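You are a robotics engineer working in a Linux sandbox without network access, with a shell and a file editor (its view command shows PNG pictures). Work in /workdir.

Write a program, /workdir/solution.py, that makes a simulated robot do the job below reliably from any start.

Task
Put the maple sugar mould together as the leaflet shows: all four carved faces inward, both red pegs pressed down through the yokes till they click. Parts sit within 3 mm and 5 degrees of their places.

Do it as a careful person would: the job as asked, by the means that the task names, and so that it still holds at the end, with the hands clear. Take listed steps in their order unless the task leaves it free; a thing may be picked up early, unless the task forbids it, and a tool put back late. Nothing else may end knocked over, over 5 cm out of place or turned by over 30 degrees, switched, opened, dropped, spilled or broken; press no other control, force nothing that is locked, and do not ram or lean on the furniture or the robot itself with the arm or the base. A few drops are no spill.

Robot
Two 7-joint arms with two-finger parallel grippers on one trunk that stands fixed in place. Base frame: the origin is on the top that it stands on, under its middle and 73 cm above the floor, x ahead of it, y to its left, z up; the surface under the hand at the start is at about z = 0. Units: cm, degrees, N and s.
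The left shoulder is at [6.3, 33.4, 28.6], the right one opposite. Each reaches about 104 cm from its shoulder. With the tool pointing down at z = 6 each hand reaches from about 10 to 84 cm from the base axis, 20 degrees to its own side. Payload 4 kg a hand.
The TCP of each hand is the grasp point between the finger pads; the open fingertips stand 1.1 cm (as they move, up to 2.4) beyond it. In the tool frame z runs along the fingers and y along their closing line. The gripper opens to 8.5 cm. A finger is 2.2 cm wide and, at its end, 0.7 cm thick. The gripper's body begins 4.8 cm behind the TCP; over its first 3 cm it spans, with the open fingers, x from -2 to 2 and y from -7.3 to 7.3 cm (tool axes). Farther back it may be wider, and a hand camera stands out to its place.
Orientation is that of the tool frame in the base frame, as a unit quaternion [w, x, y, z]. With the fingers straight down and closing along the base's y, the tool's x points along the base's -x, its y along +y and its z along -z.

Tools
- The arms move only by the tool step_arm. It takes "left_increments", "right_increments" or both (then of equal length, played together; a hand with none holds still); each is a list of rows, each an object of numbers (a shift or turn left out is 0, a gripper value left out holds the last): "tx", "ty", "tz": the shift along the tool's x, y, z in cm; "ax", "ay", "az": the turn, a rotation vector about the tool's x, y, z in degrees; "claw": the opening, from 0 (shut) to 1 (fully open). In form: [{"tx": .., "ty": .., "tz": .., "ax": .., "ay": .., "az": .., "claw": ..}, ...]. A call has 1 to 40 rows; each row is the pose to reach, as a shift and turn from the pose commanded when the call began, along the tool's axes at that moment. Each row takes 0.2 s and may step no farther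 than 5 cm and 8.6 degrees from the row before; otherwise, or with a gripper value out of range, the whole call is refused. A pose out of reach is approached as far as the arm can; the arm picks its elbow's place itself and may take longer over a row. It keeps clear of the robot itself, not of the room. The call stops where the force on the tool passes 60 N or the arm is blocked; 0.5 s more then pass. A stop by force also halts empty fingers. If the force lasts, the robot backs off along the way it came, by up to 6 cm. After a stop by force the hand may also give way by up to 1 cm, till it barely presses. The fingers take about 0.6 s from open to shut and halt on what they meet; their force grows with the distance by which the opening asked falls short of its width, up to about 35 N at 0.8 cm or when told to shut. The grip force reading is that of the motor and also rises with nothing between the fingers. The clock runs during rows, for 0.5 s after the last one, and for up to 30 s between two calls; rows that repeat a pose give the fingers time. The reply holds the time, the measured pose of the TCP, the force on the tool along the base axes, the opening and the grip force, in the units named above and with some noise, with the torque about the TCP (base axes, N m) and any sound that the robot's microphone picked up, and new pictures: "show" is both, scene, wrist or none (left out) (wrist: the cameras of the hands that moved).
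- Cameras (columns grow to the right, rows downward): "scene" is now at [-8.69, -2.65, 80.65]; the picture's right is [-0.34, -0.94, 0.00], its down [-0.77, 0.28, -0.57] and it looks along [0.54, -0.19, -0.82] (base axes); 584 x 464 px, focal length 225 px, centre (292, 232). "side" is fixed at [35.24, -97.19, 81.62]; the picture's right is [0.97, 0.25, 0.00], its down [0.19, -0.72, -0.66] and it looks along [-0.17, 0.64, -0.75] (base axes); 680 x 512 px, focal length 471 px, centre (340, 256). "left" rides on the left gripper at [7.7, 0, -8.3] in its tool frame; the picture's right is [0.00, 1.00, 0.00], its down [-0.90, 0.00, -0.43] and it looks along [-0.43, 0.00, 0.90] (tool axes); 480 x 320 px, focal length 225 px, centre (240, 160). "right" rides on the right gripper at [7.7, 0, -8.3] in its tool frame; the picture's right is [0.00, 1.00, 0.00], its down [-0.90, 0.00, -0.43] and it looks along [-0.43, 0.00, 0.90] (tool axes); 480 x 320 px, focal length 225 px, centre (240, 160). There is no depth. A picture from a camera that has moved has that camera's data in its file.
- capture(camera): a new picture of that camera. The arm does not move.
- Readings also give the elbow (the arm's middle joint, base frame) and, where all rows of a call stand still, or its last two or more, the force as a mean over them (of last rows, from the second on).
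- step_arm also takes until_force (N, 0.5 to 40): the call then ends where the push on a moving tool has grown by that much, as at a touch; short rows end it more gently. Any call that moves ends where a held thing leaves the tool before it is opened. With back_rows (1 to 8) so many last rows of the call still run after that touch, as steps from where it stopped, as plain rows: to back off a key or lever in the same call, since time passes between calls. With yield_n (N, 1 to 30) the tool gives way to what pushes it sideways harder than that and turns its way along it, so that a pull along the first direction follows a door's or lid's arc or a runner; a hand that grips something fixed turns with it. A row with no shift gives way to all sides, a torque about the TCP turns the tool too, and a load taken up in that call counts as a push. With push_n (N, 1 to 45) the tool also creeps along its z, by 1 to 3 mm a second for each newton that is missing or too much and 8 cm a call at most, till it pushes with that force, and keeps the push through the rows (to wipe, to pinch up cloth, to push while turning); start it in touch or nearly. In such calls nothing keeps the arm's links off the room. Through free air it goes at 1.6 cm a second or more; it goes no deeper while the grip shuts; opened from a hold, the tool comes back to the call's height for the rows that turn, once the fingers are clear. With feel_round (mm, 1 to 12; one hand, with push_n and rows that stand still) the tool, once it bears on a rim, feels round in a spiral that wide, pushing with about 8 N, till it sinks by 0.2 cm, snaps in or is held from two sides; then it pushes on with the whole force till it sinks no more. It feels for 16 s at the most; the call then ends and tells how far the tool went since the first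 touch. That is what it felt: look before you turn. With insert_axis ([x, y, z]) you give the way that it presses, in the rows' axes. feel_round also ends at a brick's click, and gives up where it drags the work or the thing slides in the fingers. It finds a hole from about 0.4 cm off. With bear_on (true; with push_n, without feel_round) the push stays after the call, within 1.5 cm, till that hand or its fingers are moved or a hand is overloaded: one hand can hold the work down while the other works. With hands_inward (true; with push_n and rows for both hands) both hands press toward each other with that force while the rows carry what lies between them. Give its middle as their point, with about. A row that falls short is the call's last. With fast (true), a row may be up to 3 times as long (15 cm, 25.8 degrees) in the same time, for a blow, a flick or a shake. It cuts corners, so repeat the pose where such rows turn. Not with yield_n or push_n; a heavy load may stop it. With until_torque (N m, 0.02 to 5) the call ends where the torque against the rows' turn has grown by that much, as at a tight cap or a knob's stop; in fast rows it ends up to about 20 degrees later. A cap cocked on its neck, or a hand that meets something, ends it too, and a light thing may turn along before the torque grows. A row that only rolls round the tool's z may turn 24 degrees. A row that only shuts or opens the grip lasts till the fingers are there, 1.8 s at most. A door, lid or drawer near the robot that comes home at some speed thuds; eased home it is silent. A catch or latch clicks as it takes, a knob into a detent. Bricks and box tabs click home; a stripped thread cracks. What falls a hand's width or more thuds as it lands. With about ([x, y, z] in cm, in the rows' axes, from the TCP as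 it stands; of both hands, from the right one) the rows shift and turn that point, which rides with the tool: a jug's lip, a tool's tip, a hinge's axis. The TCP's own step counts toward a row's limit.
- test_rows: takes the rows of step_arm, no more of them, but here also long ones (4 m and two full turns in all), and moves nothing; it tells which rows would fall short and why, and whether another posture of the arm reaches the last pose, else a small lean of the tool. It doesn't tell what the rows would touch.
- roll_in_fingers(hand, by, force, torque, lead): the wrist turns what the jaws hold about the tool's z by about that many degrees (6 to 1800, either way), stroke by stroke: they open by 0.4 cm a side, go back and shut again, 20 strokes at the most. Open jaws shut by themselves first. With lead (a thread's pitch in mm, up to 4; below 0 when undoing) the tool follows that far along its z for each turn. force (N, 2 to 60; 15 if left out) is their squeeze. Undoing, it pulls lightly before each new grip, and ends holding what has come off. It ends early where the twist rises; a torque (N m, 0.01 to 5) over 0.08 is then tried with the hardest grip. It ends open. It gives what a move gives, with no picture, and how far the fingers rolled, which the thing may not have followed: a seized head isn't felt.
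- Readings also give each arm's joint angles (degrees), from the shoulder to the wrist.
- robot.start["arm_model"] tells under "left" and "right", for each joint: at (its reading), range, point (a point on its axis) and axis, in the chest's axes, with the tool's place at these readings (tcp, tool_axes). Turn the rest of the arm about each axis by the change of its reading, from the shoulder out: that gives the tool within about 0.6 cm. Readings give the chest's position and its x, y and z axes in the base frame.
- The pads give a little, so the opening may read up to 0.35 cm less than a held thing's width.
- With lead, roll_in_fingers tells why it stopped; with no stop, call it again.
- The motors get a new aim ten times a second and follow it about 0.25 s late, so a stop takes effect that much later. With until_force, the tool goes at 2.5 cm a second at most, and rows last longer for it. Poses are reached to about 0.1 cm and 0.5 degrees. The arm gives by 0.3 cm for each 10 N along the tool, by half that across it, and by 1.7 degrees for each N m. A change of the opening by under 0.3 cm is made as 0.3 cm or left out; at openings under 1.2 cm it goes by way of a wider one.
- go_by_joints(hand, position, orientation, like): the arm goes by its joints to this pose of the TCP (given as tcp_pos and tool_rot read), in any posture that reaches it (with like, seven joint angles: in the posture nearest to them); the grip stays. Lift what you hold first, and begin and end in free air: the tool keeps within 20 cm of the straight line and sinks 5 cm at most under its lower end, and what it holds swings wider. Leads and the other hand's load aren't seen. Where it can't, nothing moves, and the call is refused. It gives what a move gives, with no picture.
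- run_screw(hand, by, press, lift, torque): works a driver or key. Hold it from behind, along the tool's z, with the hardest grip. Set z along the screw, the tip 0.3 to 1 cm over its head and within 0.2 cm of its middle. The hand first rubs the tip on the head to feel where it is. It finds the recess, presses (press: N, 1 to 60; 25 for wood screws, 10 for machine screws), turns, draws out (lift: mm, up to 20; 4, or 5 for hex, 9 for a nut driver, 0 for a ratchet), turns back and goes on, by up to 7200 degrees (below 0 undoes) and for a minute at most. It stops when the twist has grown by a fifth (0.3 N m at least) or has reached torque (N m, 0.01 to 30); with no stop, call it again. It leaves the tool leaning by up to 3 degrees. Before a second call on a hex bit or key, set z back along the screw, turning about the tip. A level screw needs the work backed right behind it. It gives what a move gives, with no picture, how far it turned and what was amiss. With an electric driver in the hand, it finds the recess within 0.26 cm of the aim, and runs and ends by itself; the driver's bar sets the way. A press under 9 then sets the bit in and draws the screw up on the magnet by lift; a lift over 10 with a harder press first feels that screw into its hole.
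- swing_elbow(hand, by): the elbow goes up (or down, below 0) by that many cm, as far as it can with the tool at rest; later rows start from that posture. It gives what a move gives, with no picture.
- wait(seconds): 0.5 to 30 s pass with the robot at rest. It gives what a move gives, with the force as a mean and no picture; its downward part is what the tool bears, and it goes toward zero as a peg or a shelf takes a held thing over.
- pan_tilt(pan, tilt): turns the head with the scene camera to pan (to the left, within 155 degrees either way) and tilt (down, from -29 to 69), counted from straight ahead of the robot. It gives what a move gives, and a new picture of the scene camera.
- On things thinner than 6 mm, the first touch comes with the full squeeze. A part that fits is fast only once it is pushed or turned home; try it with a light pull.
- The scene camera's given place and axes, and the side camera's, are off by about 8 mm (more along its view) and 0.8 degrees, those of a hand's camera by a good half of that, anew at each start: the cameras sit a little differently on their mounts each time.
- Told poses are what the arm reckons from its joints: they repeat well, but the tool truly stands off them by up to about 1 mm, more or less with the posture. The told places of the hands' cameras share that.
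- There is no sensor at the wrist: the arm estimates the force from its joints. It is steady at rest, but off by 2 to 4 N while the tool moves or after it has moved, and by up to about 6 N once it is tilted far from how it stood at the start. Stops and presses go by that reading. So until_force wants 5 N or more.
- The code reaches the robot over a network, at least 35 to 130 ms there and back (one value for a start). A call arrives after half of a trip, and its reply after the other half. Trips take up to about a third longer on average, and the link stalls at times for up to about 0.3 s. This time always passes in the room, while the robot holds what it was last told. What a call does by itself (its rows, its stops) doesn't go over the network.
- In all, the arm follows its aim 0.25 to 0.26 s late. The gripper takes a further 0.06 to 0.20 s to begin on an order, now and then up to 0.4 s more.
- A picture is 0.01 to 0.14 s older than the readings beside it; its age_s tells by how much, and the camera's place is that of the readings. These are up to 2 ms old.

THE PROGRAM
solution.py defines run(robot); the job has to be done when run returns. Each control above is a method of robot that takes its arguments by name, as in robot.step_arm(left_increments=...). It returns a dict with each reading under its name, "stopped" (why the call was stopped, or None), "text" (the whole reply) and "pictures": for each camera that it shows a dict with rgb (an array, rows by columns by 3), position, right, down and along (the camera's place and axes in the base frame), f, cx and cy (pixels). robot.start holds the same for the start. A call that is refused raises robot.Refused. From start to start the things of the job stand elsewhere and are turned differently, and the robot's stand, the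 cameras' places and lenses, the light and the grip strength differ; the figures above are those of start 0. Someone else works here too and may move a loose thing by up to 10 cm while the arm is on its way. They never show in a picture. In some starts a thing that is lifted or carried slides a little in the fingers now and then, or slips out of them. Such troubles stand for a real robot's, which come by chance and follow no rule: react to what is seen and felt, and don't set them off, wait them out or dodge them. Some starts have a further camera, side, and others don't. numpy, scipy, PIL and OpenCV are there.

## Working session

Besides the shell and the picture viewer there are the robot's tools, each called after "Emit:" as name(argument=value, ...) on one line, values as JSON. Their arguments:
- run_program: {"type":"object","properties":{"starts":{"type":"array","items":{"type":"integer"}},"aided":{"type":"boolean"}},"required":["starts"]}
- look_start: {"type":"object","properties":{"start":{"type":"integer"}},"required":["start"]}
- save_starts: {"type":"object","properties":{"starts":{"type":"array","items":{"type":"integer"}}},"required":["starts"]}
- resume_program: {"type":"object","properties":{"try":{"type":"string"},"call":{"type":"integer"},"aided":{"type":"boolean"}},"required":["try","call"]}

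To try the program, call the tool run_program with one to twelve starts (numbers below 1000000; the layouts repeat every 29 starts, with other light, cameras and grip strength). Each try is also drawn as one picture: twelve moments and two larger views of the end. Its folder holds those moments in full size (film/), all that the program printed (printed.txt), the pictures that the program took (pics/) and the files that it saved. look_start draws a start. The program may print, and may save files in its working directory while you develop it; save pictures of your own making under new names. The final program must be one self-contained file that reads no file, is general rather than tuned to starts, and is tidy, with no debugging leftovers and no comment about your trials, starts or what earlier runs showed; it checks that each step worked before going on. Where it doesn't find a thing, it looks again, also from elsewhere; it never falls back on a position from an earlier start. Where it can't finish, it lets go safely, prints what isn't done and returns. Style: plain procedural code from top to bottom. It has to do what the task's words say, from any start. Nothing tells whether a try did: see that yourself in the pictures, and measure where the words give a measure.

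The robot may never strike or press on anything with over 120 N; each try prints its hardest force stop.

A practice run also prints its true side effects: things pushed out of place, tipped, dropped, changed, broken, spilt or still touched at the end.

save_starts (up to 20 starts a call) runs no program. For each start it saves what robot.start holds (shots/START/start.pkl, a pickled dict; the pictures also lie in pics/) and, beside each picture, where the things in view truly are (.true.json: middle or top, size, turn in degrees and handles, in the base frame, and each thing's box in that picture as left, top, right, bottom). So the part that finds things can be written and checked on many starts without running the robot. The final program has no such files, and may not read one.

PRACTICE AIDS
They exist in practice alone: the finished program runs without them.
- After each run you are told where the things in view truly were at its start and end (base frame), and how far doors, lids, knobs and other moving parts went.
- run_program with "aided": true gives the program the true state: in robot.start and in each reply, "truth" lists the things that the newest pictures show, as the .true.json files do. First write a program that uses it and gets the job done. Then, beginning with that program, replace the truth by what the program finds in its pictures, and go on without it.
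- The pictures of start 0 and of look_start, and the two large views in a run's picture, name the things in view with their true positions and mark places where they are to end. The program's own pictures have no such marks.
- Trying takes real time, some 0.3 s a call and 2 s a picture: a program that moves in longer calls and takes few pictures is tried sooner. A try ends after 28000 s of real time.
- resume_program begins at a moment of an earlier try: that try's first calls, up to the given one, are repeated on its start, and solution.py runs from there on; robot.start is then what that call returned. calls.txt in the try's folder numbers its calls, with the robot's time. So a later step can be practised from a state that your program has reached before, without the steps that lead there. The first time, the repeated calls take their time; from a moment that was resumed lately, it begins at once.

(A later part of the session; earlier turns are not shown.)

Emit:
run_program(starts=[303,304,305,306,307,308,309,310,311,312,313,314])

```text
start 303: the program ran to its end; ended at 1157 s after 434 calls; force stops 0; side effects: none; picture: runs/036_start303/film.png
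truly, at the start (base frame, cm): mould base middle [26.7, 11.3, 1.1], turned -13.0 degrees; mould side middle [27.8, 34.8, 3.3], turned -98.0 degrees; mould end middle [24.9, -6.2, 3.9], turned -78.0 degrees; notched yoke middle [35.7, -38.6, 1.5], turned 13.0 degrees; mould side middle [38.1, 39.9, 3.3], turned -79.0 degrees; mould end middle [24.4, -22.6, 3.9], turned -82.0 degrees; notched yoke middle [3.6, -25.8, 1.5], turned 91.0 degrees; locking peg middle [30.7, -19.6, 5.3], turned 78.0 degrees; locking peg middle [29.6, -24.5, 5.3], turned 78.0 degrees; water pitcher middle [51.2, 2.9, 9.5], turned 120.0 degrees; plastic tumbler middle [51.0, -24.0, 5.3], turned 90.0 degrees; plastic tumbler middle [54.0, -15.0, 5.3], turned 90.0 degrees; plastic tumbler middle [54.0, -33.0, 5.3], turned 90.0 degrees; peg block middle [30.1, -22.0, 1.6], turned -102.0 degrees; leaflet middle [56.7, 39.0, 13.3], turned -92.0 degrees
truly, at the end (base frame, cm): mould base middle [26.7, 11.2, 1.1], turned -13.0 degrees; mould side middle [27.5, 14.5, 4.7], turned -13.0 degrees; mould end middle [31.6, 10.1, 6.1], turned -103.0 degrees; notched yoke middle [19.5, 12.8, 7.5], turned 167.0 degrees; mould side middle [26.0, 7.9, 4.7], turned 167.0 degrees; mould end middle [21.9, 12.3, 6.1], turned 77.0 degrees; notched yoke middle [34.1, 9.4, 7.5], turned 167.0 degrees; locking peg middle [19.5, 12.8, 6.1], turned 166.0 degrees; locking peg middle [34.1, 9.5, 6.1], turned 167.0 degrees; leaflet middle [56.7, 39.0, 13.3], turned -92.0 degrees; plastic tumbler middle [54.0, -33.0, 5.3], turned 90.0 degrees; peg block middle [30.1, -22.0, 1.6], turned -103.0 degrees; plastic tumbler middle [51.0, -24.0, 5.3], turned 90.0 degrees
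The mould is together.

start 304: the program ran to its end; ended at 2826 s after 896 calls; force stops 0; side effects: none; picture: runs/036_start304/film.png
truly, at the start (base frame, cm): mould base middle [20.8, 4.3, 1.1], turned -170.0 degrees; mould side middle [19.3, 30.2, 3.3], turned -101.0 degrees; mould end middle [30.7, -30.6, 3.9], turned -80.0 degrees; notched yoke middle [22.2, -40.0, 1.5], turned -176.0 degrees; mould side middle [31.1, 23.0, 3.3], turned -59.0 degrees; mould end middle [19.9, -27.3, 3.9], turned -121.0 degrees; notched yoke middle [26.2, -18.2, 1.5], turned 0.0 degrees; locking peg middle [33.2, -43.7, 5.3], turned 117.0 degrees; locking peg middle [35.5, -48.2, 5.3], turned 117.0 degrees; plastic tumbler middle [54.0, -43.0, 5.3], turned 90.0 degrees; water pitcher middle [51.2, -7.1, 9.5], turned 120.0 degrees; plastic tumbler middle [51.0, -34.0, 5.3], turned 90.0 degrees; peg block middle [34.4, -46.0, 1.6], turned -63.0 degrees; plastic tumbler middle [54.0, -25.0, 5.3], turned 90.0 degrees; leaflet middle [53.8, 29.9, 13.3], turned -100.0 degrees
truly, at the end (base frame, cm): mould base middle [20.8, 4.2, 1.1], turned -171.0 degrees; mould side middle [20.2, 7.5, 4.7], turned 9.0 degrees; mould end middle [25.7, 4.9, 6.1], turned -81.0 degrees; notched yoke middle [13.3, 3.0, 7.5], turned 9.0 degrees; mould side middle [21.3, 0.8, 4.7], turned -171.0 degrees; mould end middle [15.8, 3.4, 6.1], turned 99.0 degrees; notched yoke middle [28.1, 5.3, 7.5], turned -171.0 degrees; locking peg middle [28.1, 5.2, 6.1], turned 42.0 degrees; locking peg middle [13.3, 3.0, 6.1], turned 71.0 degrees; peg block middle [34.4, -46.2, 1.6], turned -63.0 degrees; plastic tumbler middle [54.0, -43.0, 5.3], turned 90.0 degrees; cubby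 11 door middle [17.9, 87.1, 37.8], turned to 0.0 degrees (shut 0.0, open 95.0); plastic tumbler middle [51.0, -34.0, 5.3], turned 90.0 degrees; leaflet middle [53.8, 29.9, 13.3], turned -100.0 degrees; cubby 12 door middle [47.9, 87.1, 37.8], turned to 0.0 degrees (shut 0.0, open 95.0)
truly, parts that move: cubby 12 door turns from 0 (shut) to 95 (open) degrees: 0 at the start, 0 to 0 on the way, 0 at the end; cubby 11 door turns from 0 (shut) to 95 (open) degrees: 0 at the start, 0 to 0 on the way, 0 at the end
The mould is together.

start 305: the program ran to its end; ended at 934 s after 384 calls; force stops 0; side effects: none; picture: runs/036_start305/film.png
truly, at the start (base frame, cm): mould base middle [22.3, 2.6, 1.1], turned -162.0 degrees; mould side middle [21.9, 26.7, 3.3], turned -109.0 degrees; mould end middle [30.3, -21.4, 3.9], turned -50.0 degrees; notched yoke middle [19.7, -10.2, 1.5], turned -74.0 degrees; mould side middle [35.5, 27.6, 3.3], turned -99.0 degrees; mould end middle [17.1, -39.3, 3.9], turned -70.0 degrees; notched yoke middle [7.0, -19.4, 1.5], turned -12.0 degrees; locking peg middle [36.4, -29.4, 5.3], turned 126.0 degrees; locking peg middle [39.4, -33.5, 5.3], turned 126.0 degrees; plastic tumbler middle [54.0, -43.0, 5.3], turned 90.0 degrees; plastic tumbler middle [51.0, -34.0, 5.3], turned 90.0 degrees; water pitcher middle [51.2, -7.1, 9.5], turned 120.0 degrees; peg block middle [37.9, -31.4, 1.6], turned -54.0 degrees; plastic tumbler middle [54.0, -25.0, 5.3], turned 90.0 degrees; leaflet middle [54.1, 27.4, 13.3], turned -84.0 degrees
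truly, at the end (base frame, cm): mould base middle [22.4, 2.5, 1.1], turned -163.0 degrees; mould side middle [21.4, 5.7, 4.7], turned 17.0 degrees; mould end middle [27.1, 4.0, 6.1], turned -73.0 degrees; notched yoke middle [15.3, 0.3, 7.5], turned 17.0 degrees; mould side middle [23.4, -0.8, 4.7], turned -163.0 degrees; mould end middle [17.6, 1.0, 6.1], turned 107.0 degrees; notched yoke middle [29.6, 4.7, 7.5], turned 17.0 degrees; locking peg middle [29.5, 4.6, 6.1], turned 18.0 degrees; locking peg middle [15.3, 0.3, 6.1], turned 18.0 degrees; peg block middle [37.9, -31.5, 1.6], turned -54.0 degrees; plastic tumbler middle [54.0, -43.0, 5.3], turned 90.0 degrees; cubby 11 door middle [17.9, 87.1, 37.8], turned to 0.0 degrees (shut 0.0, open 95.0); plastic tumbler middle [51.0, -34.0, 5.3], turned 90.0 degrees; cubby 12 door middle [47.9, 87.1, 37.8], turned to 0.0 degrees (shut 0.0, open 95.0); leaflet middle [54.1, 27.4, 13.3], turned -84.0 degrees
truly, parts that move: cubby 12 door turns from 0 (shut) to 95 (open) degrees: 0 at the start, 0 to 0 on the way, 0 at the end; cubby 11 door turns from 0 (shut) to 95 (open) degrees: 0 at the start, 0 to 0 on the way, 0 at the end
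The mould is together.

start 306: the program ran to its end; ended at 1968 s after 691 calls; force stops 0; side effects: none; picture: runs/036_start306/film.png
truly, at the start (base frame, cm): mould base middle [20.5, 24.3, 1.1], turned -107.0 degrees; mould side middle [13.4, 49.7, 3.3], turned -61.0 degrees; mould end middle [11.4, 1.8, 3.9], turned -107.0 degrees; notched yoke middle [12.2, -12.7, 1.5], turned 159.0 degrees; mould side middle [27.1, 51.0, 3.3], turned -104.0 degrees; mould end middle [20.0, -13.8, 3.9], turned -104.0 degrees; notched yoke middle [20.5, 6.0, 1.5], turned -118.0 degrees; locking peg middle [27.5, -16.3, 5.3], turned 123.0 degrees; locking peg middle [30.3, -20.4, 5.3], turned 123.0 degrees; water pitcher middle [41.2, 12.9, 9.5], turned 120.0 degrees; leaflet middle [44.6, 47.8, 13.3], turned -90.0 degrees; plastic tumbler middle [44.0, -5.0, 5.3], turned 90.0 degrees; plastic tumbler middle [41.0, -14.0, 5.3], turned 90.0 degrees; peg block middle [28.9, -18.3, 1.6], turned -57.0 degrees; plastic tumbler middle [44.0, -23.0, 5.3], turned 90.0 degrees
truly, at the end (base frame, cm): mould base middle [20.5, 24.2, 1.1], turned -107.0 degrees; mould side middle [23.7, 23.2, 4.7], turned -107.0 degrees; mould end middle [19.0, 19.4, 6.1], turned 163.0 degrees; notched yoke middle [18.2, 17.1, 7.5], turned -107.0 degrees; mould side middle [17.2, 25.2, 4.7], turned 73.0 degrees; mould end middle [22.0, 29.0, 6.1], turned -17.0 degrees; notched yoke middle [22.7, 31.3, 7.5], turned -107.0 degrees; locking peg middle [18.3, 17.1, 6.1], turned 180.0 degrees; locking peg middle [22.7, 31.3, 6.1], turned 13.0 degrees; leaflet middle [44.6, 47.8, 13.3], turned -90.0 degrees; plastic tumbler middle [44.0, -23.0, 5.3], turned 90.0 degrees
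The mould is together.

start 307: the program ran to its end; ended at 1010 s after 387 calls; force stops 0; side effects: none; picture: runs/036_start307/film.png
truly, at the start (base frame, cm): mould base middle [30.2, 20.6, 1.1], turned 104.0 degrees; mould side middle [20.5, 44.8, 3.3], turned -61.0 degrees; mould end middle [26.4, -1.1, 3.9], turned -124.0 degrees; notched yoke middle [16.8, 23.2, 1.5], turned 155.0 degrees; mould side middle [38.9, 43.6, 3.3], turned -113.0 degrees; mould end middle [21.0, -21.5, 3.9], turned -122.0 degrees; notched yoke middle [3.9, 12.7, 1.5], turned -88.0 degrees; locking peg middle [32.0, -21.7, 5.3], turned 127.0 degrees; locking peg middle [35.0, -25.7, 5.3], turned 127.0 degrees; leaflet middle [55.6, 48.3, 13.3], turned -91.0 degrees; water pitcher middle [51.2, 12.9, 9.5], turned 120.0 degrees; plastic tumbler middle [54.0, -5.0, 5.3], turned 90.0 degrees; plastic tumbler middle [51.0, -14.0, 5.3], turned 90.0 degrees; peg block middle [33.5, -23.7, 1.6], turned -53.0 degrees; plastic tumbler middle [54.0, -23.0, 5.3], turned 90.0 degrees
truly, at the end (base frame, cm): mould base middle [30.3, 20.3, 1.1], turned 103.0 degrees; mould side middle [26.9, 19.6, 4.7], turned 103.0 degrees; mould end middle [29.2, 25.2, 6.1], turned 13.0 degrees; notched yoke middle [32.0, 13.0, 7.5], turned 103.0 degrees; mould side middle [33.6, 21.1, 4.7], turned -77.0 degrees; mould end middle [31.4, 15.5, 6.1], turned -167.0 degrees; notched yoke middle [28.5, 27.6, 7.5], turned 103.0 degrees; locking peg middle [32.0, 13.0, 6.1], turned 103.0 degrees; locking peg middle [28.5, 27.6, 6.1], turned 103.0 degrees; leaflet middle [55.6, 48.3, 13.3], turned -91.0 degrees; peg block middle [33.5, -23.7, 1.6], turned -53.0 degrees
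The mould is together.

start 308: the program ran to its end; ended at 954 s after 384 calls; force stops 0; side effects: none; picture: runs/036_start308/film.png
truly, at the start (base frame, cm): mould base middle [26.1, 25.0, 1.1], turned 165.0 degrees; mould side middle [24.4, 50.1, 3.3], turned -86.0 degrees; mould end middle [17.4, -2.6, 3.9], turned -104.0 degrees; notched yoke middle [34.1, 10.9, 1.5], turned -102.0 degrees; mould side middle [33.2, 45.3, 3.3], turned -100.0 degrees; mould end middle [30.9, -18.8, 3.9], turned -86.0 degrees; notched yoke middle [22.0, -20.9, 1.5], turned 121.0 degrees; locking peg middle [41.1, -14.9, 5.3], turned 66.0 degrees; locking peg middle [39.0, -19.5, 5.3], turned 66.0 degrees; leaflet middle [50.5, 48.0, 13.3], turned -89.0 degrees; plastic tumbler middle [54.0, -5.0, 5.3], turned 90.0 degrees; plastic tumbler middle [51.0, -14.0, 5.3], turned 90.0 degrees; water pitcher middle [51.2, 12.9, 9.5], turned 120.0 degrees; peg block middle [40.0, -17.2, 1.6], turned -114.0 degrees; plastic tumbler middle [54.0, -23.0, 5.3], turned 90.0 degrees
truly, at the end (base frame, cm): mould base middle [26.2, 24.9, 1.1], turned 164.0 degrees; mould side middle [25.3, 21.6, 4.7], turned 165.0 degrees; mould end middle [31.0, 23.5, 6.1], turned -105.0 degrees; notched yoke middle [19.0, 26.8, 7.5], turned -15.0 degrees; mould side middle [27.1, 28.2, 4.7], turned -15.0 degrees; mould end middle [21.4, 26.2, 6.1], turned 75.0 degrees; notched yoke middle [33.5, 22.9, 7.5], turned -15.0 degrees; locking peg middle [33.4, 22.9, 6.1], turned -16.0 degrees; locking peg middle [19.0, 26.8, 6.1], turned -17.0 degrees; leaflet middle [50.5, 48.0, 13.3], turned -89.0 degrees
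The mould is together.

start 309: the program ran to its end; ended at 902 s after 374 calls; force stops 0; side effects: none; picture: runs/036_start309/film.png
truly, at the start (base frame, cm): mould base middle [19.0, 11.1, 1.1], turned 73.0 degrees; mould side middle [20.4, 40.7, 3.3], turned -109.0 degrees; mould end middle [12.5, -11.8, 3.9], turned -106.0 degrees; notched yoke middle [20.2, -24.6, 1.5], turned 111.0 degrees; mould side middle [31.7, 31.2, 3.3], turned -97.0 degrees; mould end middle [27.1, -16.0, 3.9], turned -129.0 degrees; notched yoke middle [31.0, -29.3, 1.5], turned 167.0 degrees; locking peg middle [42.5, -21.4, 5.3], turned 91.0 degrees; locking peg middle [42.5, -26.4, 5.3], turned 91.0 degrees; plastic tumbler middle [51.0, -24.0, 5.3], turned 90.0 degrees; peg block middle [42.5, -23.9, 1.6], turned -89.0 degrees; plastic tumbler middle [54.0, -15.0, 5.3], turned 90.0 degrees; water pitcher middle [51.2, 2.9, 9.5], turned 120.0 degrees; plastic tumbler middle [54.0, -33.0, 5.3], turned 90.0 degrees; leaflet middle [47.5, 40.5, 13.3], turned -94.0 degrees
truly, at the end (base frame, cm): mould base middle [19.0, 11.2, 1.1], turned 73.0 degrees; mould side middle [15.8, 12.2, 4.7], turned 72.0 degrees; mould end middle [17.5, 6.4, 6.1], turned 163.0 degrees; notched yoke middle [21.3, 18.3, 7.5], turned 72.0 degrees; mould side middle [22.3, 10.1, 4.7], turned -108.0 degrees; mould end middle [20.5, 16.0, 6.1], turned -17.0 degrees; notched yoke middle [16.7, 4.0, 7.5], turned 72.0 degrees; locking peg middle [21.3, 18.2, 6.1], turned 73.0 degrees; locking peg middle [16.8, 4.0, 6.1], turned 72.0 degrees; leaflet middle [47.5, 40.5, 13.3], turned -94.0 degrees; plastic tumbler middle [54.0, -33.0, 5.3], turned 90.0 degrees; peg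 block middle [42.5, -23.9, 1.6], turned -89.0 degrees; plastic tumbler middle [51.0, -24.0, 5.3], turned 90.0 degrees
The mould is together.

start 310: the program ran to its end; ended at 1187 s after 460 calls; force stops 0; side effects: none; picture: runs/036_start310/film.png
truly, at the start (base frame, cm): mould base middle [15.2, -3.5, 1.1], turned 94.0 degrees; mould side middle [20.7, 19.5, 3.3], turned -104.0 degrees; mould end middle [28.2, -35.0, 3.9], turned -115.0 degrees; notched yoke middle [30.7, -57.9, 1.5], turned -49.0 degrees; mould side middle [33.9, 21.0, 3.3], turned -76.0 degrees; mould end middle [13.0, -48.3, 3.9], turned -79.0 degrees; notched yoke middle [25.9, -22.3, 1.5], turned -2.0 degrees; locking peg middle [32.7, -43.5, 5.3], turned 99.0 degrees; locking peg middle [33.4, -48.4, 5.3], turned 99.0 degrees; water pitcher middle [51.2, -17.1, 9.5], turned 120.0 degrees; plastic tumbler middle [54.0, -53.0, 5.3], turned 90.0 degrees; plastic tumbler middle [51.0, -44.0, 5.3], turned 90.0 degrees; peg block middle [33.0, -45.9, 1.6], turned -81.0 degrees; plastic tumbler middle [54.0, -35.0, 5.3], turned 90.0 degrees; leaflet middle [48.7, 19.8, 13.3], turned -90.0 degrees
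truly, at the end (base frame, cm): mould base middle [15.2, -3.5, 1.1], turned 94.0 degrees; mould side middle [18.6, -3.3, 4.7], turned -86.0 degrees; mould end middle [15.6, -8.5, 6.1], turned -176.0 degrees; notched yoke middle [14.7, 3.9, 7.5], turned 94.0 degrees; mould side middle [11.9, -3.8, 4.7], turned 94.0 degrees; mould end middle [14.9, 1.5, 6.1], turned 4.0 degrees; notched yoke middle [15.8, -11.0, 7.5], turned 94.0 degrees; locking peg middle [15.8, -11.0, 6.1], turned 94.0 degrees; locking peg middle [14.7, 3.9, 6.1], turned 95.0 degrees; cubby 11 door middle [17.9, 77.1, 37.8], turned to 0.0 degrees (shut 0.0, open 95.0); cubby 12 door middle [47.9, 77.1, 37.8], turned to 0.0 degrees (shut 0.0, open 95.0); peg block middle [33.0, -45.9, 1.6], turned -81.0 degrees; plastic tumbler middle [51.0, -44.0, 5.3], turned 90.0 degrees; plastic tumbler middle [54.0, -53.0, 5.3], turned 90.0 degrees; plastic tumbler middle [54.0, -35.0, 5.3], turned 90.0 degrees; leaflet middle [48.7, 19.8, 13.3], turned -90.0 degrees
truly, parts that move: cubby 12 door turns from 0 (shut) to 95 (open) degrees: 0 at the start, 0 to 0 on the way, 0 at the end; cubby 11 door turns from 0 (shut) to 95 (open) degrees: 0 at the start, 0 to 0 on the way, 0 at the end; cubby 7 door turns from 0 (shut) to 95 (open) degrees: 0 at the start, 0 to 0 on the way, 0 at the end
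The mould is together.

start 311: the program ran to its end; ended at 941 s after 398 calls; force stops 0; side effects: none; picture: runs/036_start311/film.png
truly, at the start (base frame, cm): mould base middle [24.4, 21.9, 1.1], turned 174.0 degrees; mould side middle [27.1, 41.1, 3.3], turned -82.0 degrees; mould end middle [27.7, 4.8, 3.9], turned -77.0 degrees; notched yoke middle [17.0, 0.3, 1.5], turned -74.0 degrees; mould side middle [34.8, 43.0, 3.3], turned -102.0 degrees; mould end middle [11.8, -13.6, 3.9], turned -77.0 degrees; notched yoke middle [16.5, -20.3, 1.5], turned -173.0 degrees; locking peg middle [31.9, -24.0, 5.3], turned 81.0 degrees; locking peg middle [31.2, -29.0, 5.3], turned 81.0 degrees; plastic tumbler middle [51.0, -14.0, 5.3], turned 90.0 degrees; plastic tumbler middle [54.0, -5.0, 5.3], turned 90.0 degrees; plastic tumbler middle [54.0, -23.0, 5.3], turned 90.0 degrees; water pitcher middle [51.2, 12.9, 9.5], turned 120.0 degrees; peg block middle [31.6, -26.5, 1.6], turned -99.0 degrees; leaflet middle [56.4, 50.0, 13.3], turned -92.0 degrees
truly, at the end (base frame, cm): mould base middle [24.5, 21.8, 1.1], turned 174.0 degrees; mould side middle [24.8, 25.2, 4.7], turned -6.0 degrees; mould end middle [19.5, 22.3, 6.1], turned 84.0 degrees; notched yoke middle [17.0, 22.5, 7.5], turned 174.0 degrees; mould side middle [24.1, 18.4, 4.7], turned 174.0 degrees; mould end middle [29.5, 21.3, 6.1], turned -96.0 degrees; notched yoke middle [31.9, 21.0, 7.5], turned 174.0 degrees; locking peg middle [17.0, 22.6, 6.1], turned 158.0 degrees; locking peg middle [31.9, 21.0, 6.1], turned 175.0 degrees; leaflet middle [56.4, 50.0, 13.3], turned -92.0 degrees; peg block middle [31.5, -26.5, 1.6], turned -99.0 degrees
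The mould is together.

start 312: the program ran to its end; ended at 1305 s after 486 calls; force stops 0; side effects: none; picture: runs/036_start312/film.png
truly, at the start (base frame, cm): mould base middle [27.9, 13.7, 1.1], turned -176.0 degrees; mould side middle [16.7, 36.4, 3.3], turned -113.0 degrees; mould end middle [26.4, -15.7, 3.9], turned -58.0 degrees; notched yoke middle [32.7, -35.0, 1.5], turned -4.0 degrees; mould side middle [36.8, 36.7, 3.3], turned -100.0 degrees; mould end middle [17.5, -26.9, 3.9], turned -79.0 degrees; notched yoke middle [16.0, 1.3, 1.5], turned -96.0 degrees; locking peg middle [37.1, -18.8, 5.3], turned 89.0 degrees; locking peg middle [37.0, -23.8, 5.3], turned 89.0 degrees; leaflet middle [52.8, 41.2, 13.3], turned -90.0 degrees; water pitcher middle [51.2, 2.9, 9.5], turned 120.0 degrees; plastic tumbler middle [54.0, -15.0, 5.3], turned 90.0 degrees; peg block middle [37.1, -21.3, 1.6], turned -91.0 degrees; plastic tumbler middle [51.0, -24.0, 5.3], turned 90.0 degrees; plastic tumbler middle [54.0, -33.0, 5.3], turned 90.0 degrees
truly, at the end (base frame, cm): mould base middle [28.0, 13.6, 1.1], turned -176.0 degrees; mould side middle [28.3, 10.2, 4.7], turned -176.0 degrees; mould end middle [33.0, 13.9, 6.1], turned -86.0 degrees; notched yoke middle [35.5, 14.0, 7.5], turned -176.0 degrees; mould side middle [27.8, 17.0, 4.7], turned 4.0 degrees; mould end middle [23.0, 13.3, 6.1], turned 94.0 degrees; notched yoke middle [20.5, 13.0, 7.5], turned 4.0 degrees; locking peg middle [20.5, 13.0, 6.1], turned 4.0 degrees; locking peg middle [35.5, 14.1, 6.1], turned 5.0 degrees; leaflet middle [52.8, 41.2, 13.3], turned -90.0 degrees; plastic tumbler middle [54.0, -33.0, 5.3], turned 90.0 degrees; peg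 block middle [37.0, -21.3, 1.6], turned -91.0 degrees
The mould is together.

start 313: the program ran to its end; ended at 938 s after 384 calls; force stops 0; side effects: none; picture: runs/036_start313/film.png
truly, at the start (base frame, cm): mould base middle [26.4, 15.1, 1.1], turned -88.0 degrees; mould side middle [23.5, 38.1, 3.3], turned -59.0 degrees; mould end middle [14.4, -11.8, 3.9], turned -61.0 degrees; notched yoke middle [16.6, -22.2, 1.5], turned -45.0 degrees; mould side middle [35.8, 30.4, 3.3], turned -90.0 degrees; mould end middle [25.4, -21.8, 3.9], turned -59.0 degrees; notched yoke middle [8.6, 3.2, 1.5], turned 12.0 degrees; locking peg middle [33.8, -25.5, 5.3], turned 93.0 degrees; locking peg middle [34.1, -30.5, 5.3], turned 93.0 degrees; leaflet middle [53.4, 38.8, 13.3], turned -81.0 degrees; plastic tumbler middle [54.0, -15.0, 5.3], turned 90.0 degrees; water pitcher middle [51.2, 2.9, 9.5], turned 120.0 degrees; plastic tumbler middle [51.0, -24.0, 5.3], turned 90.0 degrees; peg block middle [33.9, -28.0, 1.6], turned -87.0 degrees; plastic tumbler middle [54.0, -33.0, 5.3], turned 90.0 degrees
truly, at the end (base frame, cm): mould base middle [26.4, 15.3, 1.1], turned -89.0 degrees; mould side middle [23.1, 15.2, 4.7], turned 91.0 degrees; mould end middle [26.4, 20.3, 6.1], turned 1.0 degrees; notched yoke middle [26.6, 7.8, 7.5], turned -89.0 degrees; mould side middle [29.9, 15.4, 4.7], turned -89.0 degrees; mould end middle [26.6, 10.3, 6.1], turned -179.0 degrees; notched yoke middle [26.3, 22.8, 7.5], turned -89.0 degrees; locking peg middle [26.6, 7.7, 6.1], turned 90.0 degrees; locking peg middle [26.2, 22.7, 6.1], turned -89.0 degrees; leaflet middle [53.4, 38.8, 13.3], turned -81.0 degrees; peg block middle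 [33.9, -28.0, 1.6], turned -87.0 degrees; plastic tumbler middle [54.0, -33.0, 5.3], turned 90.0 degrees
The mould is together.

start 314: the program ran to its end; ended at 2468 s after 873 calls; force stops 0; side effects: none; picture: runs/036_start314/film.png
truly, at the start (base frame, cm): mould base middle [18.8, -4.3, 1.1], turned 91.0 degrees; mould side middle [22.4, 32.3, 3.3], turned -125.0 degrees; mould end middle [33.5, -21.4, 3.9], turned -121.0 degrees; notched yoke middle [29.3, -51.9, 1.5], turned -34.0 degrees; mould side middle [31.1, 24.6, 3.3], turned -90.0 degrees; mould end middle [27.1, -37.0, 3.9], turned -57.0 degrees; notched yoke middle [7.1, -15.6, 1.5], turned 27.0 degrees; locking peg middle [37.5, -37.9, 5.3], turned 80.0 degrees; locking peg middle [36.7, -42.8, 5.3], turned 80.0 degrees; water pitcher middle [51.2, -7.1, 9.5], turned 120.0 degrees; plastic tumbler middle [54.0, -43.0, 5.3], turned 90.0 degrees; plastic tumbler middle [51.0, -34.0, 5.3], turned 90.0 degrees; peg block middle [37.1, -40.3, 1.6], turned -100.0 degrees; plastic tumbler middle [54.0, -25.0, 5.3], turned 90.0 degrees; leaflet middle [51.6, 28.1, 13.3], turned -98.0 degrees
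truly, at the end (base frame, cm): mould base middle [18.8, -4.3, 1.1], turned 90.0 degrees; mould side middle [15.4, -4.4, 4.7], turned 91.0 degrees; mould end middle [18.9, -9.3, 6.1], turned -180.0 degrees; notched yoke middle [18.8, 3.1, 7.5], turned -90.0 degrees; mould side middle [22.2, -4.3, 4.7], turned -90.0 degrees; mould end middle [18.8, 0.7, 6.1], turned 0.0 degrees; notched yoke middle [18.9, -11.8, 7.5], turned -89.0 degrees; locking peg middle [18.9, -11.8, 6.1], turned -90.0 degrees; locking peg middle [18.8, 3.1, 6.1], turned -56.0 degrees; peg block middle [37.1, -40.3, 1.6], turned -99.0 degrees; plastic tumbler middle [54.0, -43.0, 5.3], turned 90.0 degrees; cubby 11 door middle [17.9, 87.1, 37.8], turned to 0.0 degrees (shut 0.0, open 95.0); plastic tumbler middle [51.0, -34.0, 5.3], turned 90.0 degrees; leaflet middle [51.6, 28.1, 13.3], turned -98.0 degrees; cubby 12 door middle [47.9, 87.1, 37.8], turned to 0.0 degrees (shut 0.0, open 95.0)
truly, parts that move: cubby 12 door turns from 0 (shut) to 95 (open) degrees: 0 at the start, 0 to 0 on the way, 0 at the end; cubby 11 door turns from 0 (shut) to 95 (open) degrees: 0 at the start, 0 to 0 on the way, 0 at the end
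The mould is together.
```

```bash
cd /workdir; cmp solution.py dev/final_ctx13.py && cmp solution.py runs/036_start303/solution.py && echo "solution is the tried one"; grep -n "^PLACES" -A6 solution.py; cat > /tmp/chk.py <<'EOF'
import numpy as np
D={303:[(26.7,11.2,-13),(27.5,14.5,-13),(26.0,7.9,167),(31.6,10.1,-103),(21.9,12.3,77),(19.5,12.8,167),(34.1,9.4,167),(19.5,12.8),(34.1,9.5)],
304:[(20.8,4.2,-171),(20.2,7.5,9),(21.3,.8,-171),(25.7,4.9,-81),(15.8,3.4,99),(13.3,3.0,9),(28.1,5.3,-171),(28.1,5.2),(13.3,3.0)],
305:[(22.4,2.5,-163),(21.4,5.7,17),(23.4,-.8,-163),(27.1,4.0,-73),(17.6,1.0,107),(15.3,.3,17),(29.6,4.7,17),(29.5,4.6),(15.3,.3)],
306:[(20.5,24.2,-107),(23.7,23.2,-107),(17.2,25.2,73),(19.0,19.4,163),(22.0,29.0,-17),(18.2,17.1,-107),(22.7,31.3,-107),(18.3,17.1),(22.7,31.3)],
307:[(30.3,20.3,103),(26.9,19.6,103),(33.6,21.1,-77),(29.2,25.2,13),(31.4,15.5,-167),(32.0,13.0,103),(28.5,27.6,103),(32.0,13.0),(28.5,27.6)],
308:[(26.2,24.9,164),(25.3,21.6,165),(27.1,28.2,-15),(31.0,23.5,-105),(21.4,26.2,75),(19.0,26.8,-15),(33.5,22.9,-15),(33.4,22.9),(19.0,26.8)],
309:[(19.0,11.2,73),(15.8,12.2,72),(22.3,10.1,-108),(17.5,6.4,163),(20.5,16.0,-17),(21.3,18.3,72),(16.7,4.0,72),(21.3,18.2),(16.8,4.0)],
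310:[(15.2,-3.5,94),(18.6,-3.3,-86),(11.9,-3.8,94),(15.6,-8.5,-176),(14.9,1.5,4),(14.7,3.9,94),(15.8,-11.0,94),(15.8,-11.0),(14.7,3.9)],
311:[(24.5,21.8,174),(24.8,25.2,-6),(24.1,18.4,174),(19.5,22.3,84),(29.5,21.3,-96),(17.0,22.5,174),(31.9,21.0,174),(17.0,22.6),(31.9,21.0)],
312:[(28.0,13.6,-176),(28.3,10.2,-176),(27.8,17.0,4),(33.0,13.9,-86),(23.0,13.3,94),(35.5,14.0,-176),(20.5,13.0,4),(20.5,13.0),(35.5,14.1)],
313:[(26.4,15.3,-89),(23.1,15.2,91),(29.9,15.4,-89),(26.4,20.3,1),(26.6,10.3,-179),(26.6,7.8,-89),(26.3,22.8,-89),(26.6,7.7),(26.2,22.7)],
314:[(18.8,-4.3,90),(15.4,-4.4,91),(22.2,-4.3,-90),(18.9,-9.3,-180),(18.8,.7,0),(18.8,3.1,-90),(18.9,-11.8,-89),(18.9,-11.8),(18.8,3.1)]}
for n,(b,*ps) in D.items():
    a=np.radians(b[2]); R=np.array([[np.cos(a),np.sin(a)],[-np.sin(a),np.cos(a)]]); e=[];t=[];face=[]
    for i,p in enumerate(ps):
        q=R@(np.array(p[:2])-b[:2]); want=[(0,3.4),(5,0),(7.5,0),(7.5,0)][i//2]
        e.append(np.linalg.norm(np.abs(q)-want))
        if i<6: t.append(abs((p[2]-b[2]+45)%90-45))
        if i<4:
            y=np.array([-np.sin(np.radians(p[2])),np.cos(np.radians(p[2]))]); face.append(int(np.sign(y@(np.array(b[:2])-p[:2]))))
    print(n,'worst %.1f mm'%(10*max(e)),max(t),'deg','own y towards middle:',face)
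EOF
python3 /tmp/chk.py; cat dev/why.py; cat /tmp/seq.py; for n in 303 304 306 310 312 314; do echo == $n; ls runs/036_start$n | tr '\n' ' '; ls runs/036_start$n/pics | wc -l; done; sed -n 1,12p runs/036_start304/calls.txt | cut -c1-200
```

```text
solution is the tried one
230:PLACES = {"side": [pose((0, 3.4, 1.4)), pose((0, -3.4, 1.4), (0, 0, 180))],
231-          "end": [pose((5, 0, 2.2), (0, 0, -90)), pose((-5, 0, 2.2), (0, 0, 90))],
232-          "yoke": [pose((x, 0, 6), (0, 0, 90)) for x in (7.5, -7.5)],
233-          "peg": [pose((x, 0, 1.3)) for x in (7.5, -7.5)]}
234-
235-
236-# ---------------------------------------------------------------- the arms' geometry
303 worst 1.5 mm 0 deg own y towards middle: [-1, -1, -1, -1]
304 worst 2.0 mm 0 deg own y towards middle: [-1, -1, -1, -1]
305 worst 1.2 mm 0 deg own y towards middle: [-1, -1, -1, -1]
306 worst 1.3 mm 0 deg own y towards middle: [-1, -1, -1, -1]
307 worst 1.1 mm 0 deg own y towards middle: [-1, -1, -1, -1]
308 worst 1.7 mm 1 deg own y towards middle: [-1, -1, -1, -1]
309 worst 2.0 mm 1 deg own y towards middle: [-1, -1, -1, -1]
310 worst 1.1 mm 0 deg own y towards middle: [-1, -1, -1, -1]
311 worst 0.9 mm 0 deg own y towards middle: [-1, -1, -1, -1]
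312 worst 1.2 mm 0 deg own y towards middle: [-1, -1, -1, -1]
313 worst 1.2 mm 0 deg own y towards middle: [-1, -1, -1, -1]
314 worst 1.0 mm 1 deg own y towards middle: [-1, -1, -1, -1]
# why.py run... : finds the surveys of a final-build try and tiles the pictures before each
import sys,json,glob,numpy as np,cv2
rows=[]
for R in sys.argv[1:]:
    fs=sorted(glob.glob(R+'/pics/*_left.json')+glob.glob(R+'/pics/*_right.json'),key=lambda f:int(f.split('/')[-1].split('_')[0]))
    fs=[f for f in fs if not f.split('/')[-1].startswith('000')]
    J=[json.load(open(f)) for f in fs]
    key=[k for k in J[0] if 'pos' in k][0]
    P=np.array([j[key] for j in J])
    ref=P[:16]
    hit=[np.linalg.norm(ref-p,axis=1).min()<0.6 for p in P]
    starts=[i for i in range(20,len(P)-3) if all(hit[i:i+3]) and not any(hit[i-3:i])]
    print(R,[fs[i].split('/')[-1][:-5] for i in starts])
    for i in starts:
        ims=[]
        for k in (i-3,i-2,i-1):
            im=cv2.resize(cv2.imread(fs[k][:-5]+'.png'),None,fx=.55,fy=.55,interpolation=cv2.INTER_AREA)
            cv2.putText(im,R.split('start')[-1]+' '+fs[k].split('/')[-1][:-5],(3,14),0,.45,(0,255,255),1); ims.append(im)
        rows.append(np.hstack(ims))
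if len(rows)%2: rows.append(rows[0]*0)
h=len(rows)//2
cv2.imwrite('/tmp/a.png',np.hstack([np.vstack(rows[:h]),np.vstack(rows[h:])]))
import sys
L=[l.split() for l in open(sys.argv[1]+'/calls.txt')]
lo,hi=int(sys.argv[2]),int(sys.argv[3]); t=0; out=[]
for l in L:
    n,tt,k=int(l[0]),float(l[1]),l[3]
    if lo<=n<=hi: out.append((f'[{n}]' if n%10==0 else '')+{'capture':'c','go_by_joints':'g','step_arm':f'S{tt-t:.1f}'}[k])
    t=tt
print(' '.join(out))
== 303
calls.txt film film.png pics printed.txt solution.py 332
== 304
calls.txt film film.png pics printed.txt solution.py 654
== 306
calls.txt film film.png pics printed.txt solution.py 484
== 310
calls.txt film film.png pics printed.txt solution.py 354
== 312
calls.txt film film.png pics printed.txt solution.py 358
== 314
calls.txt film film.png pics printed.txt solution.py 622
1 1.0 s step_arm
2 2.4 s step_arm
3 5.0 s go_by_joints
4 8.5 s go_by_joints
5 8.6 s capture
6 11.3 s go_by_joints
7 11.4 s capture
8 14.1 s go_by_joints
9 14.2 s capture
10 20.3 s go_by_joints
11 20.4 s capture
12 25.2 s go_by_joints
```

View /workdir/runs/036_start304/film.png

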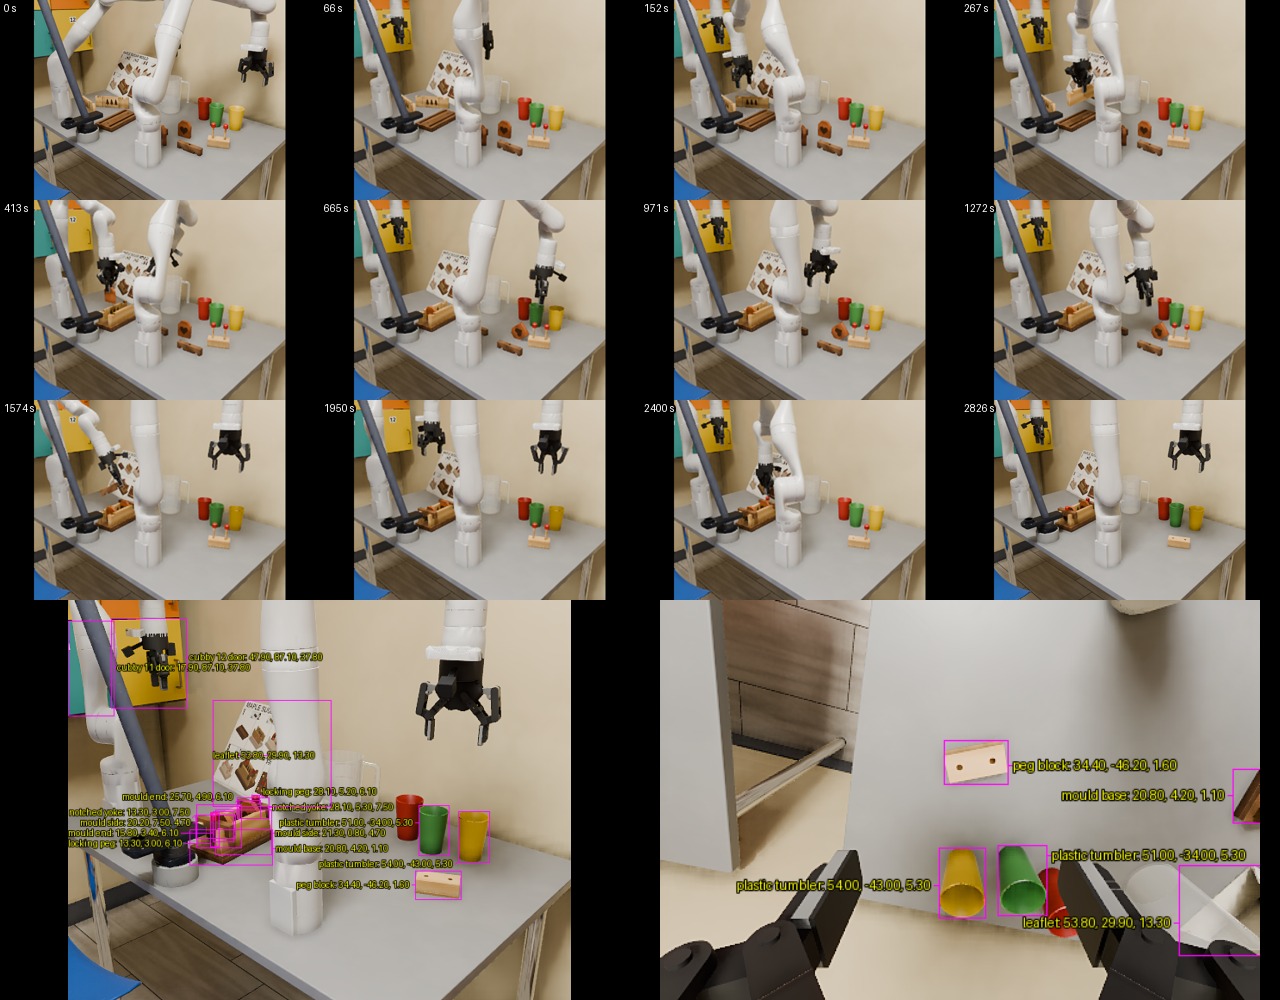

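View /workdir/runs/036_start314/film.png

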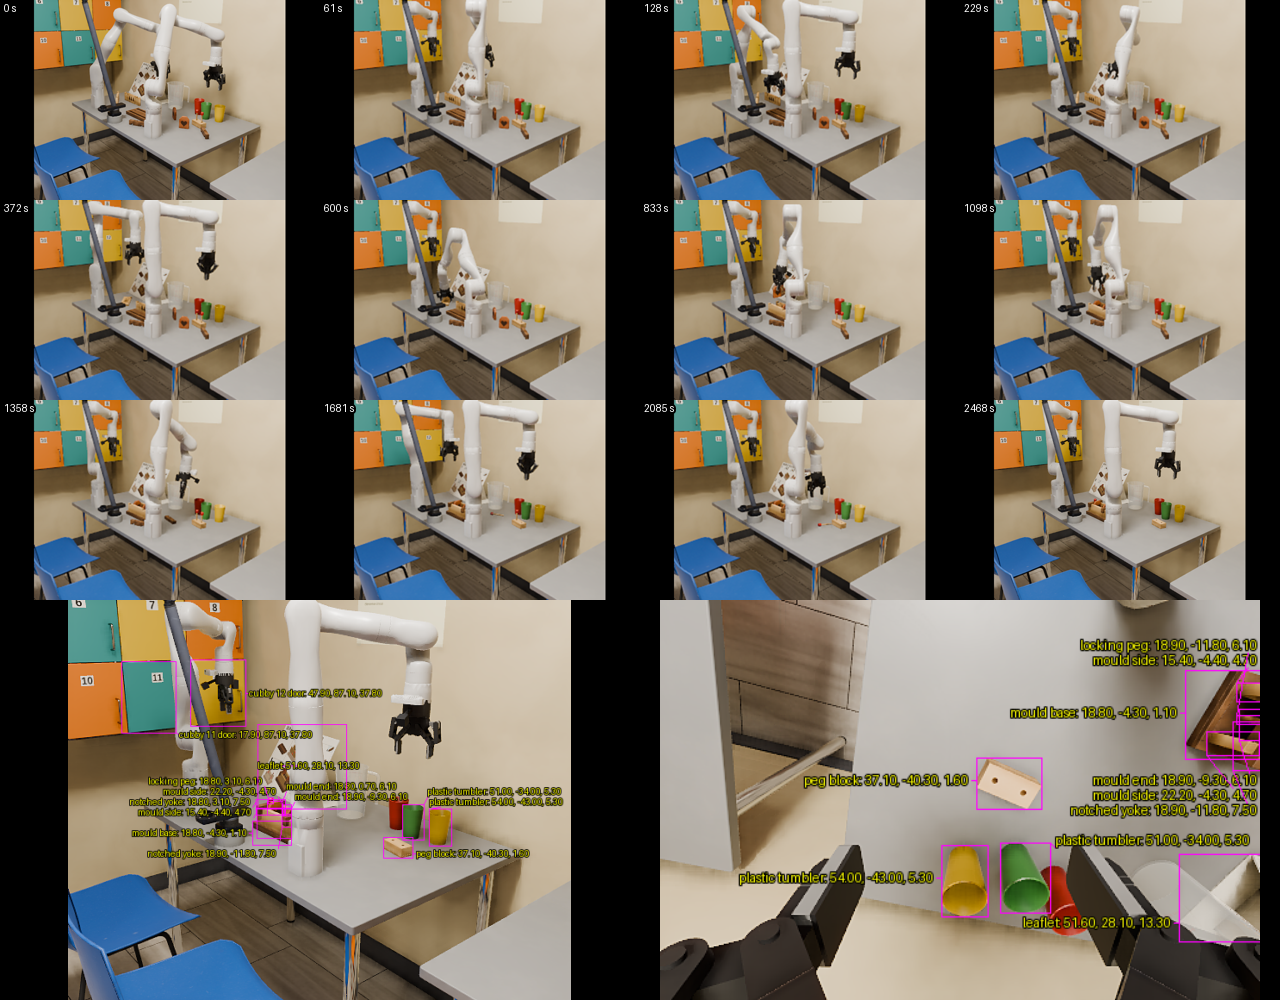

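View /workdir/runs/036_start306/film.png

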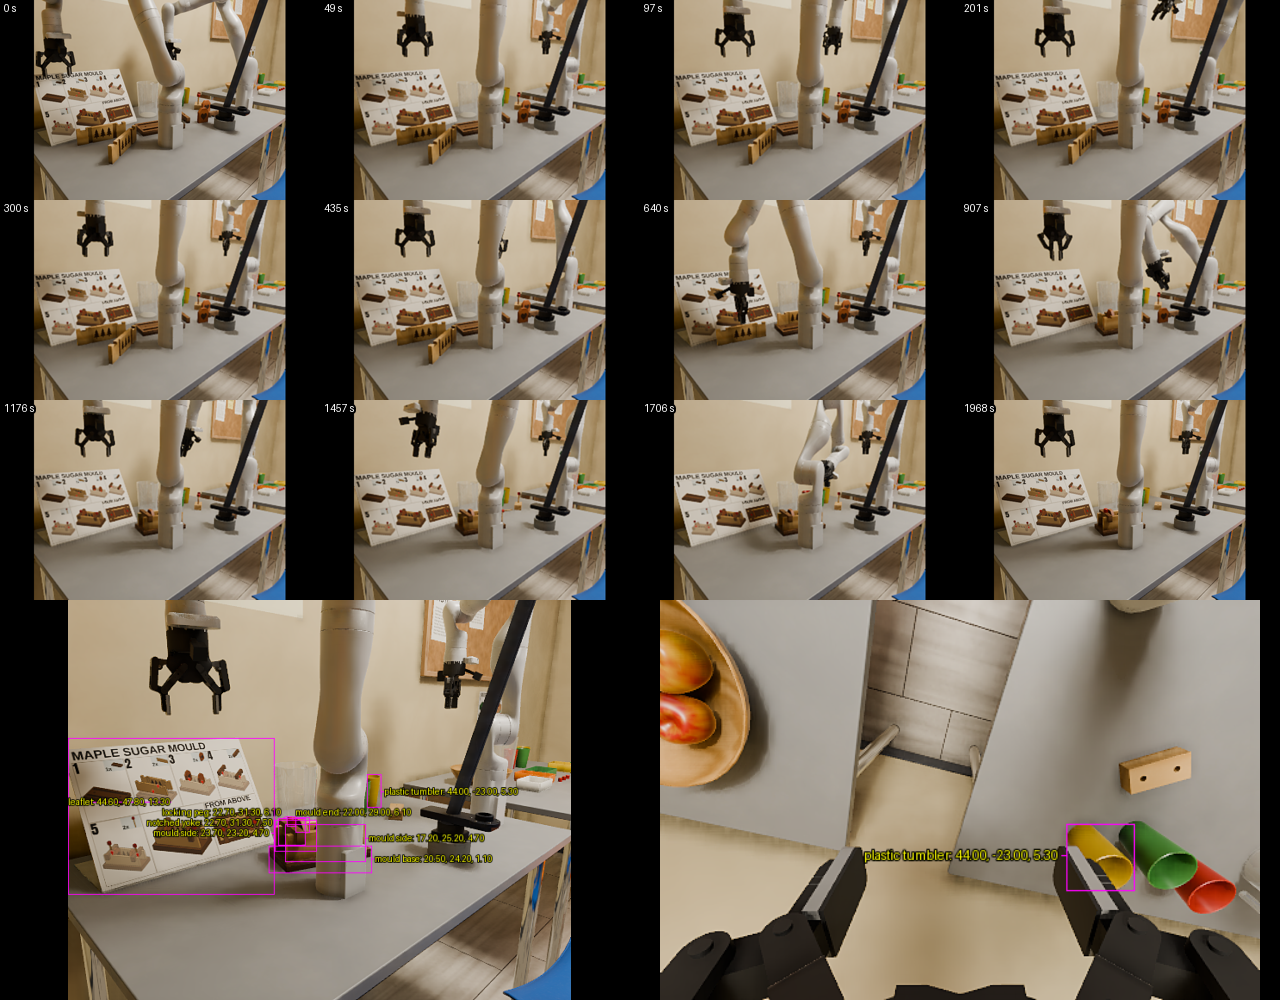

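```bash
cd /workdir; python3 dev/why.py runs/036_start3*; cp /tmp/a.png /tmp/why036.png; python3 -c "
import cv2;print(cv2.imread('/tmp/why036.png').shape)"
```

```text
runs/036_start303 ['310_right']
runs/036_start304 ['223_left', '374_left', '598_left', '662_left', '728_left', '836_left']
runs/036_start305 []
runs/036_start306 ['106_left', '435_left', '547_left']
runs/036_start307 []
runs/036_start308 []
runs/036_start309 []
runs/036_start310 ['347_left']
runs/036_start311 []
runs/036_start312 ['295_left']
runs/036_start313 []
runs/036_start314 ['151_left', '382_left', '455_left', '659_left', '742_left']
(1584, 1584, 3)
```

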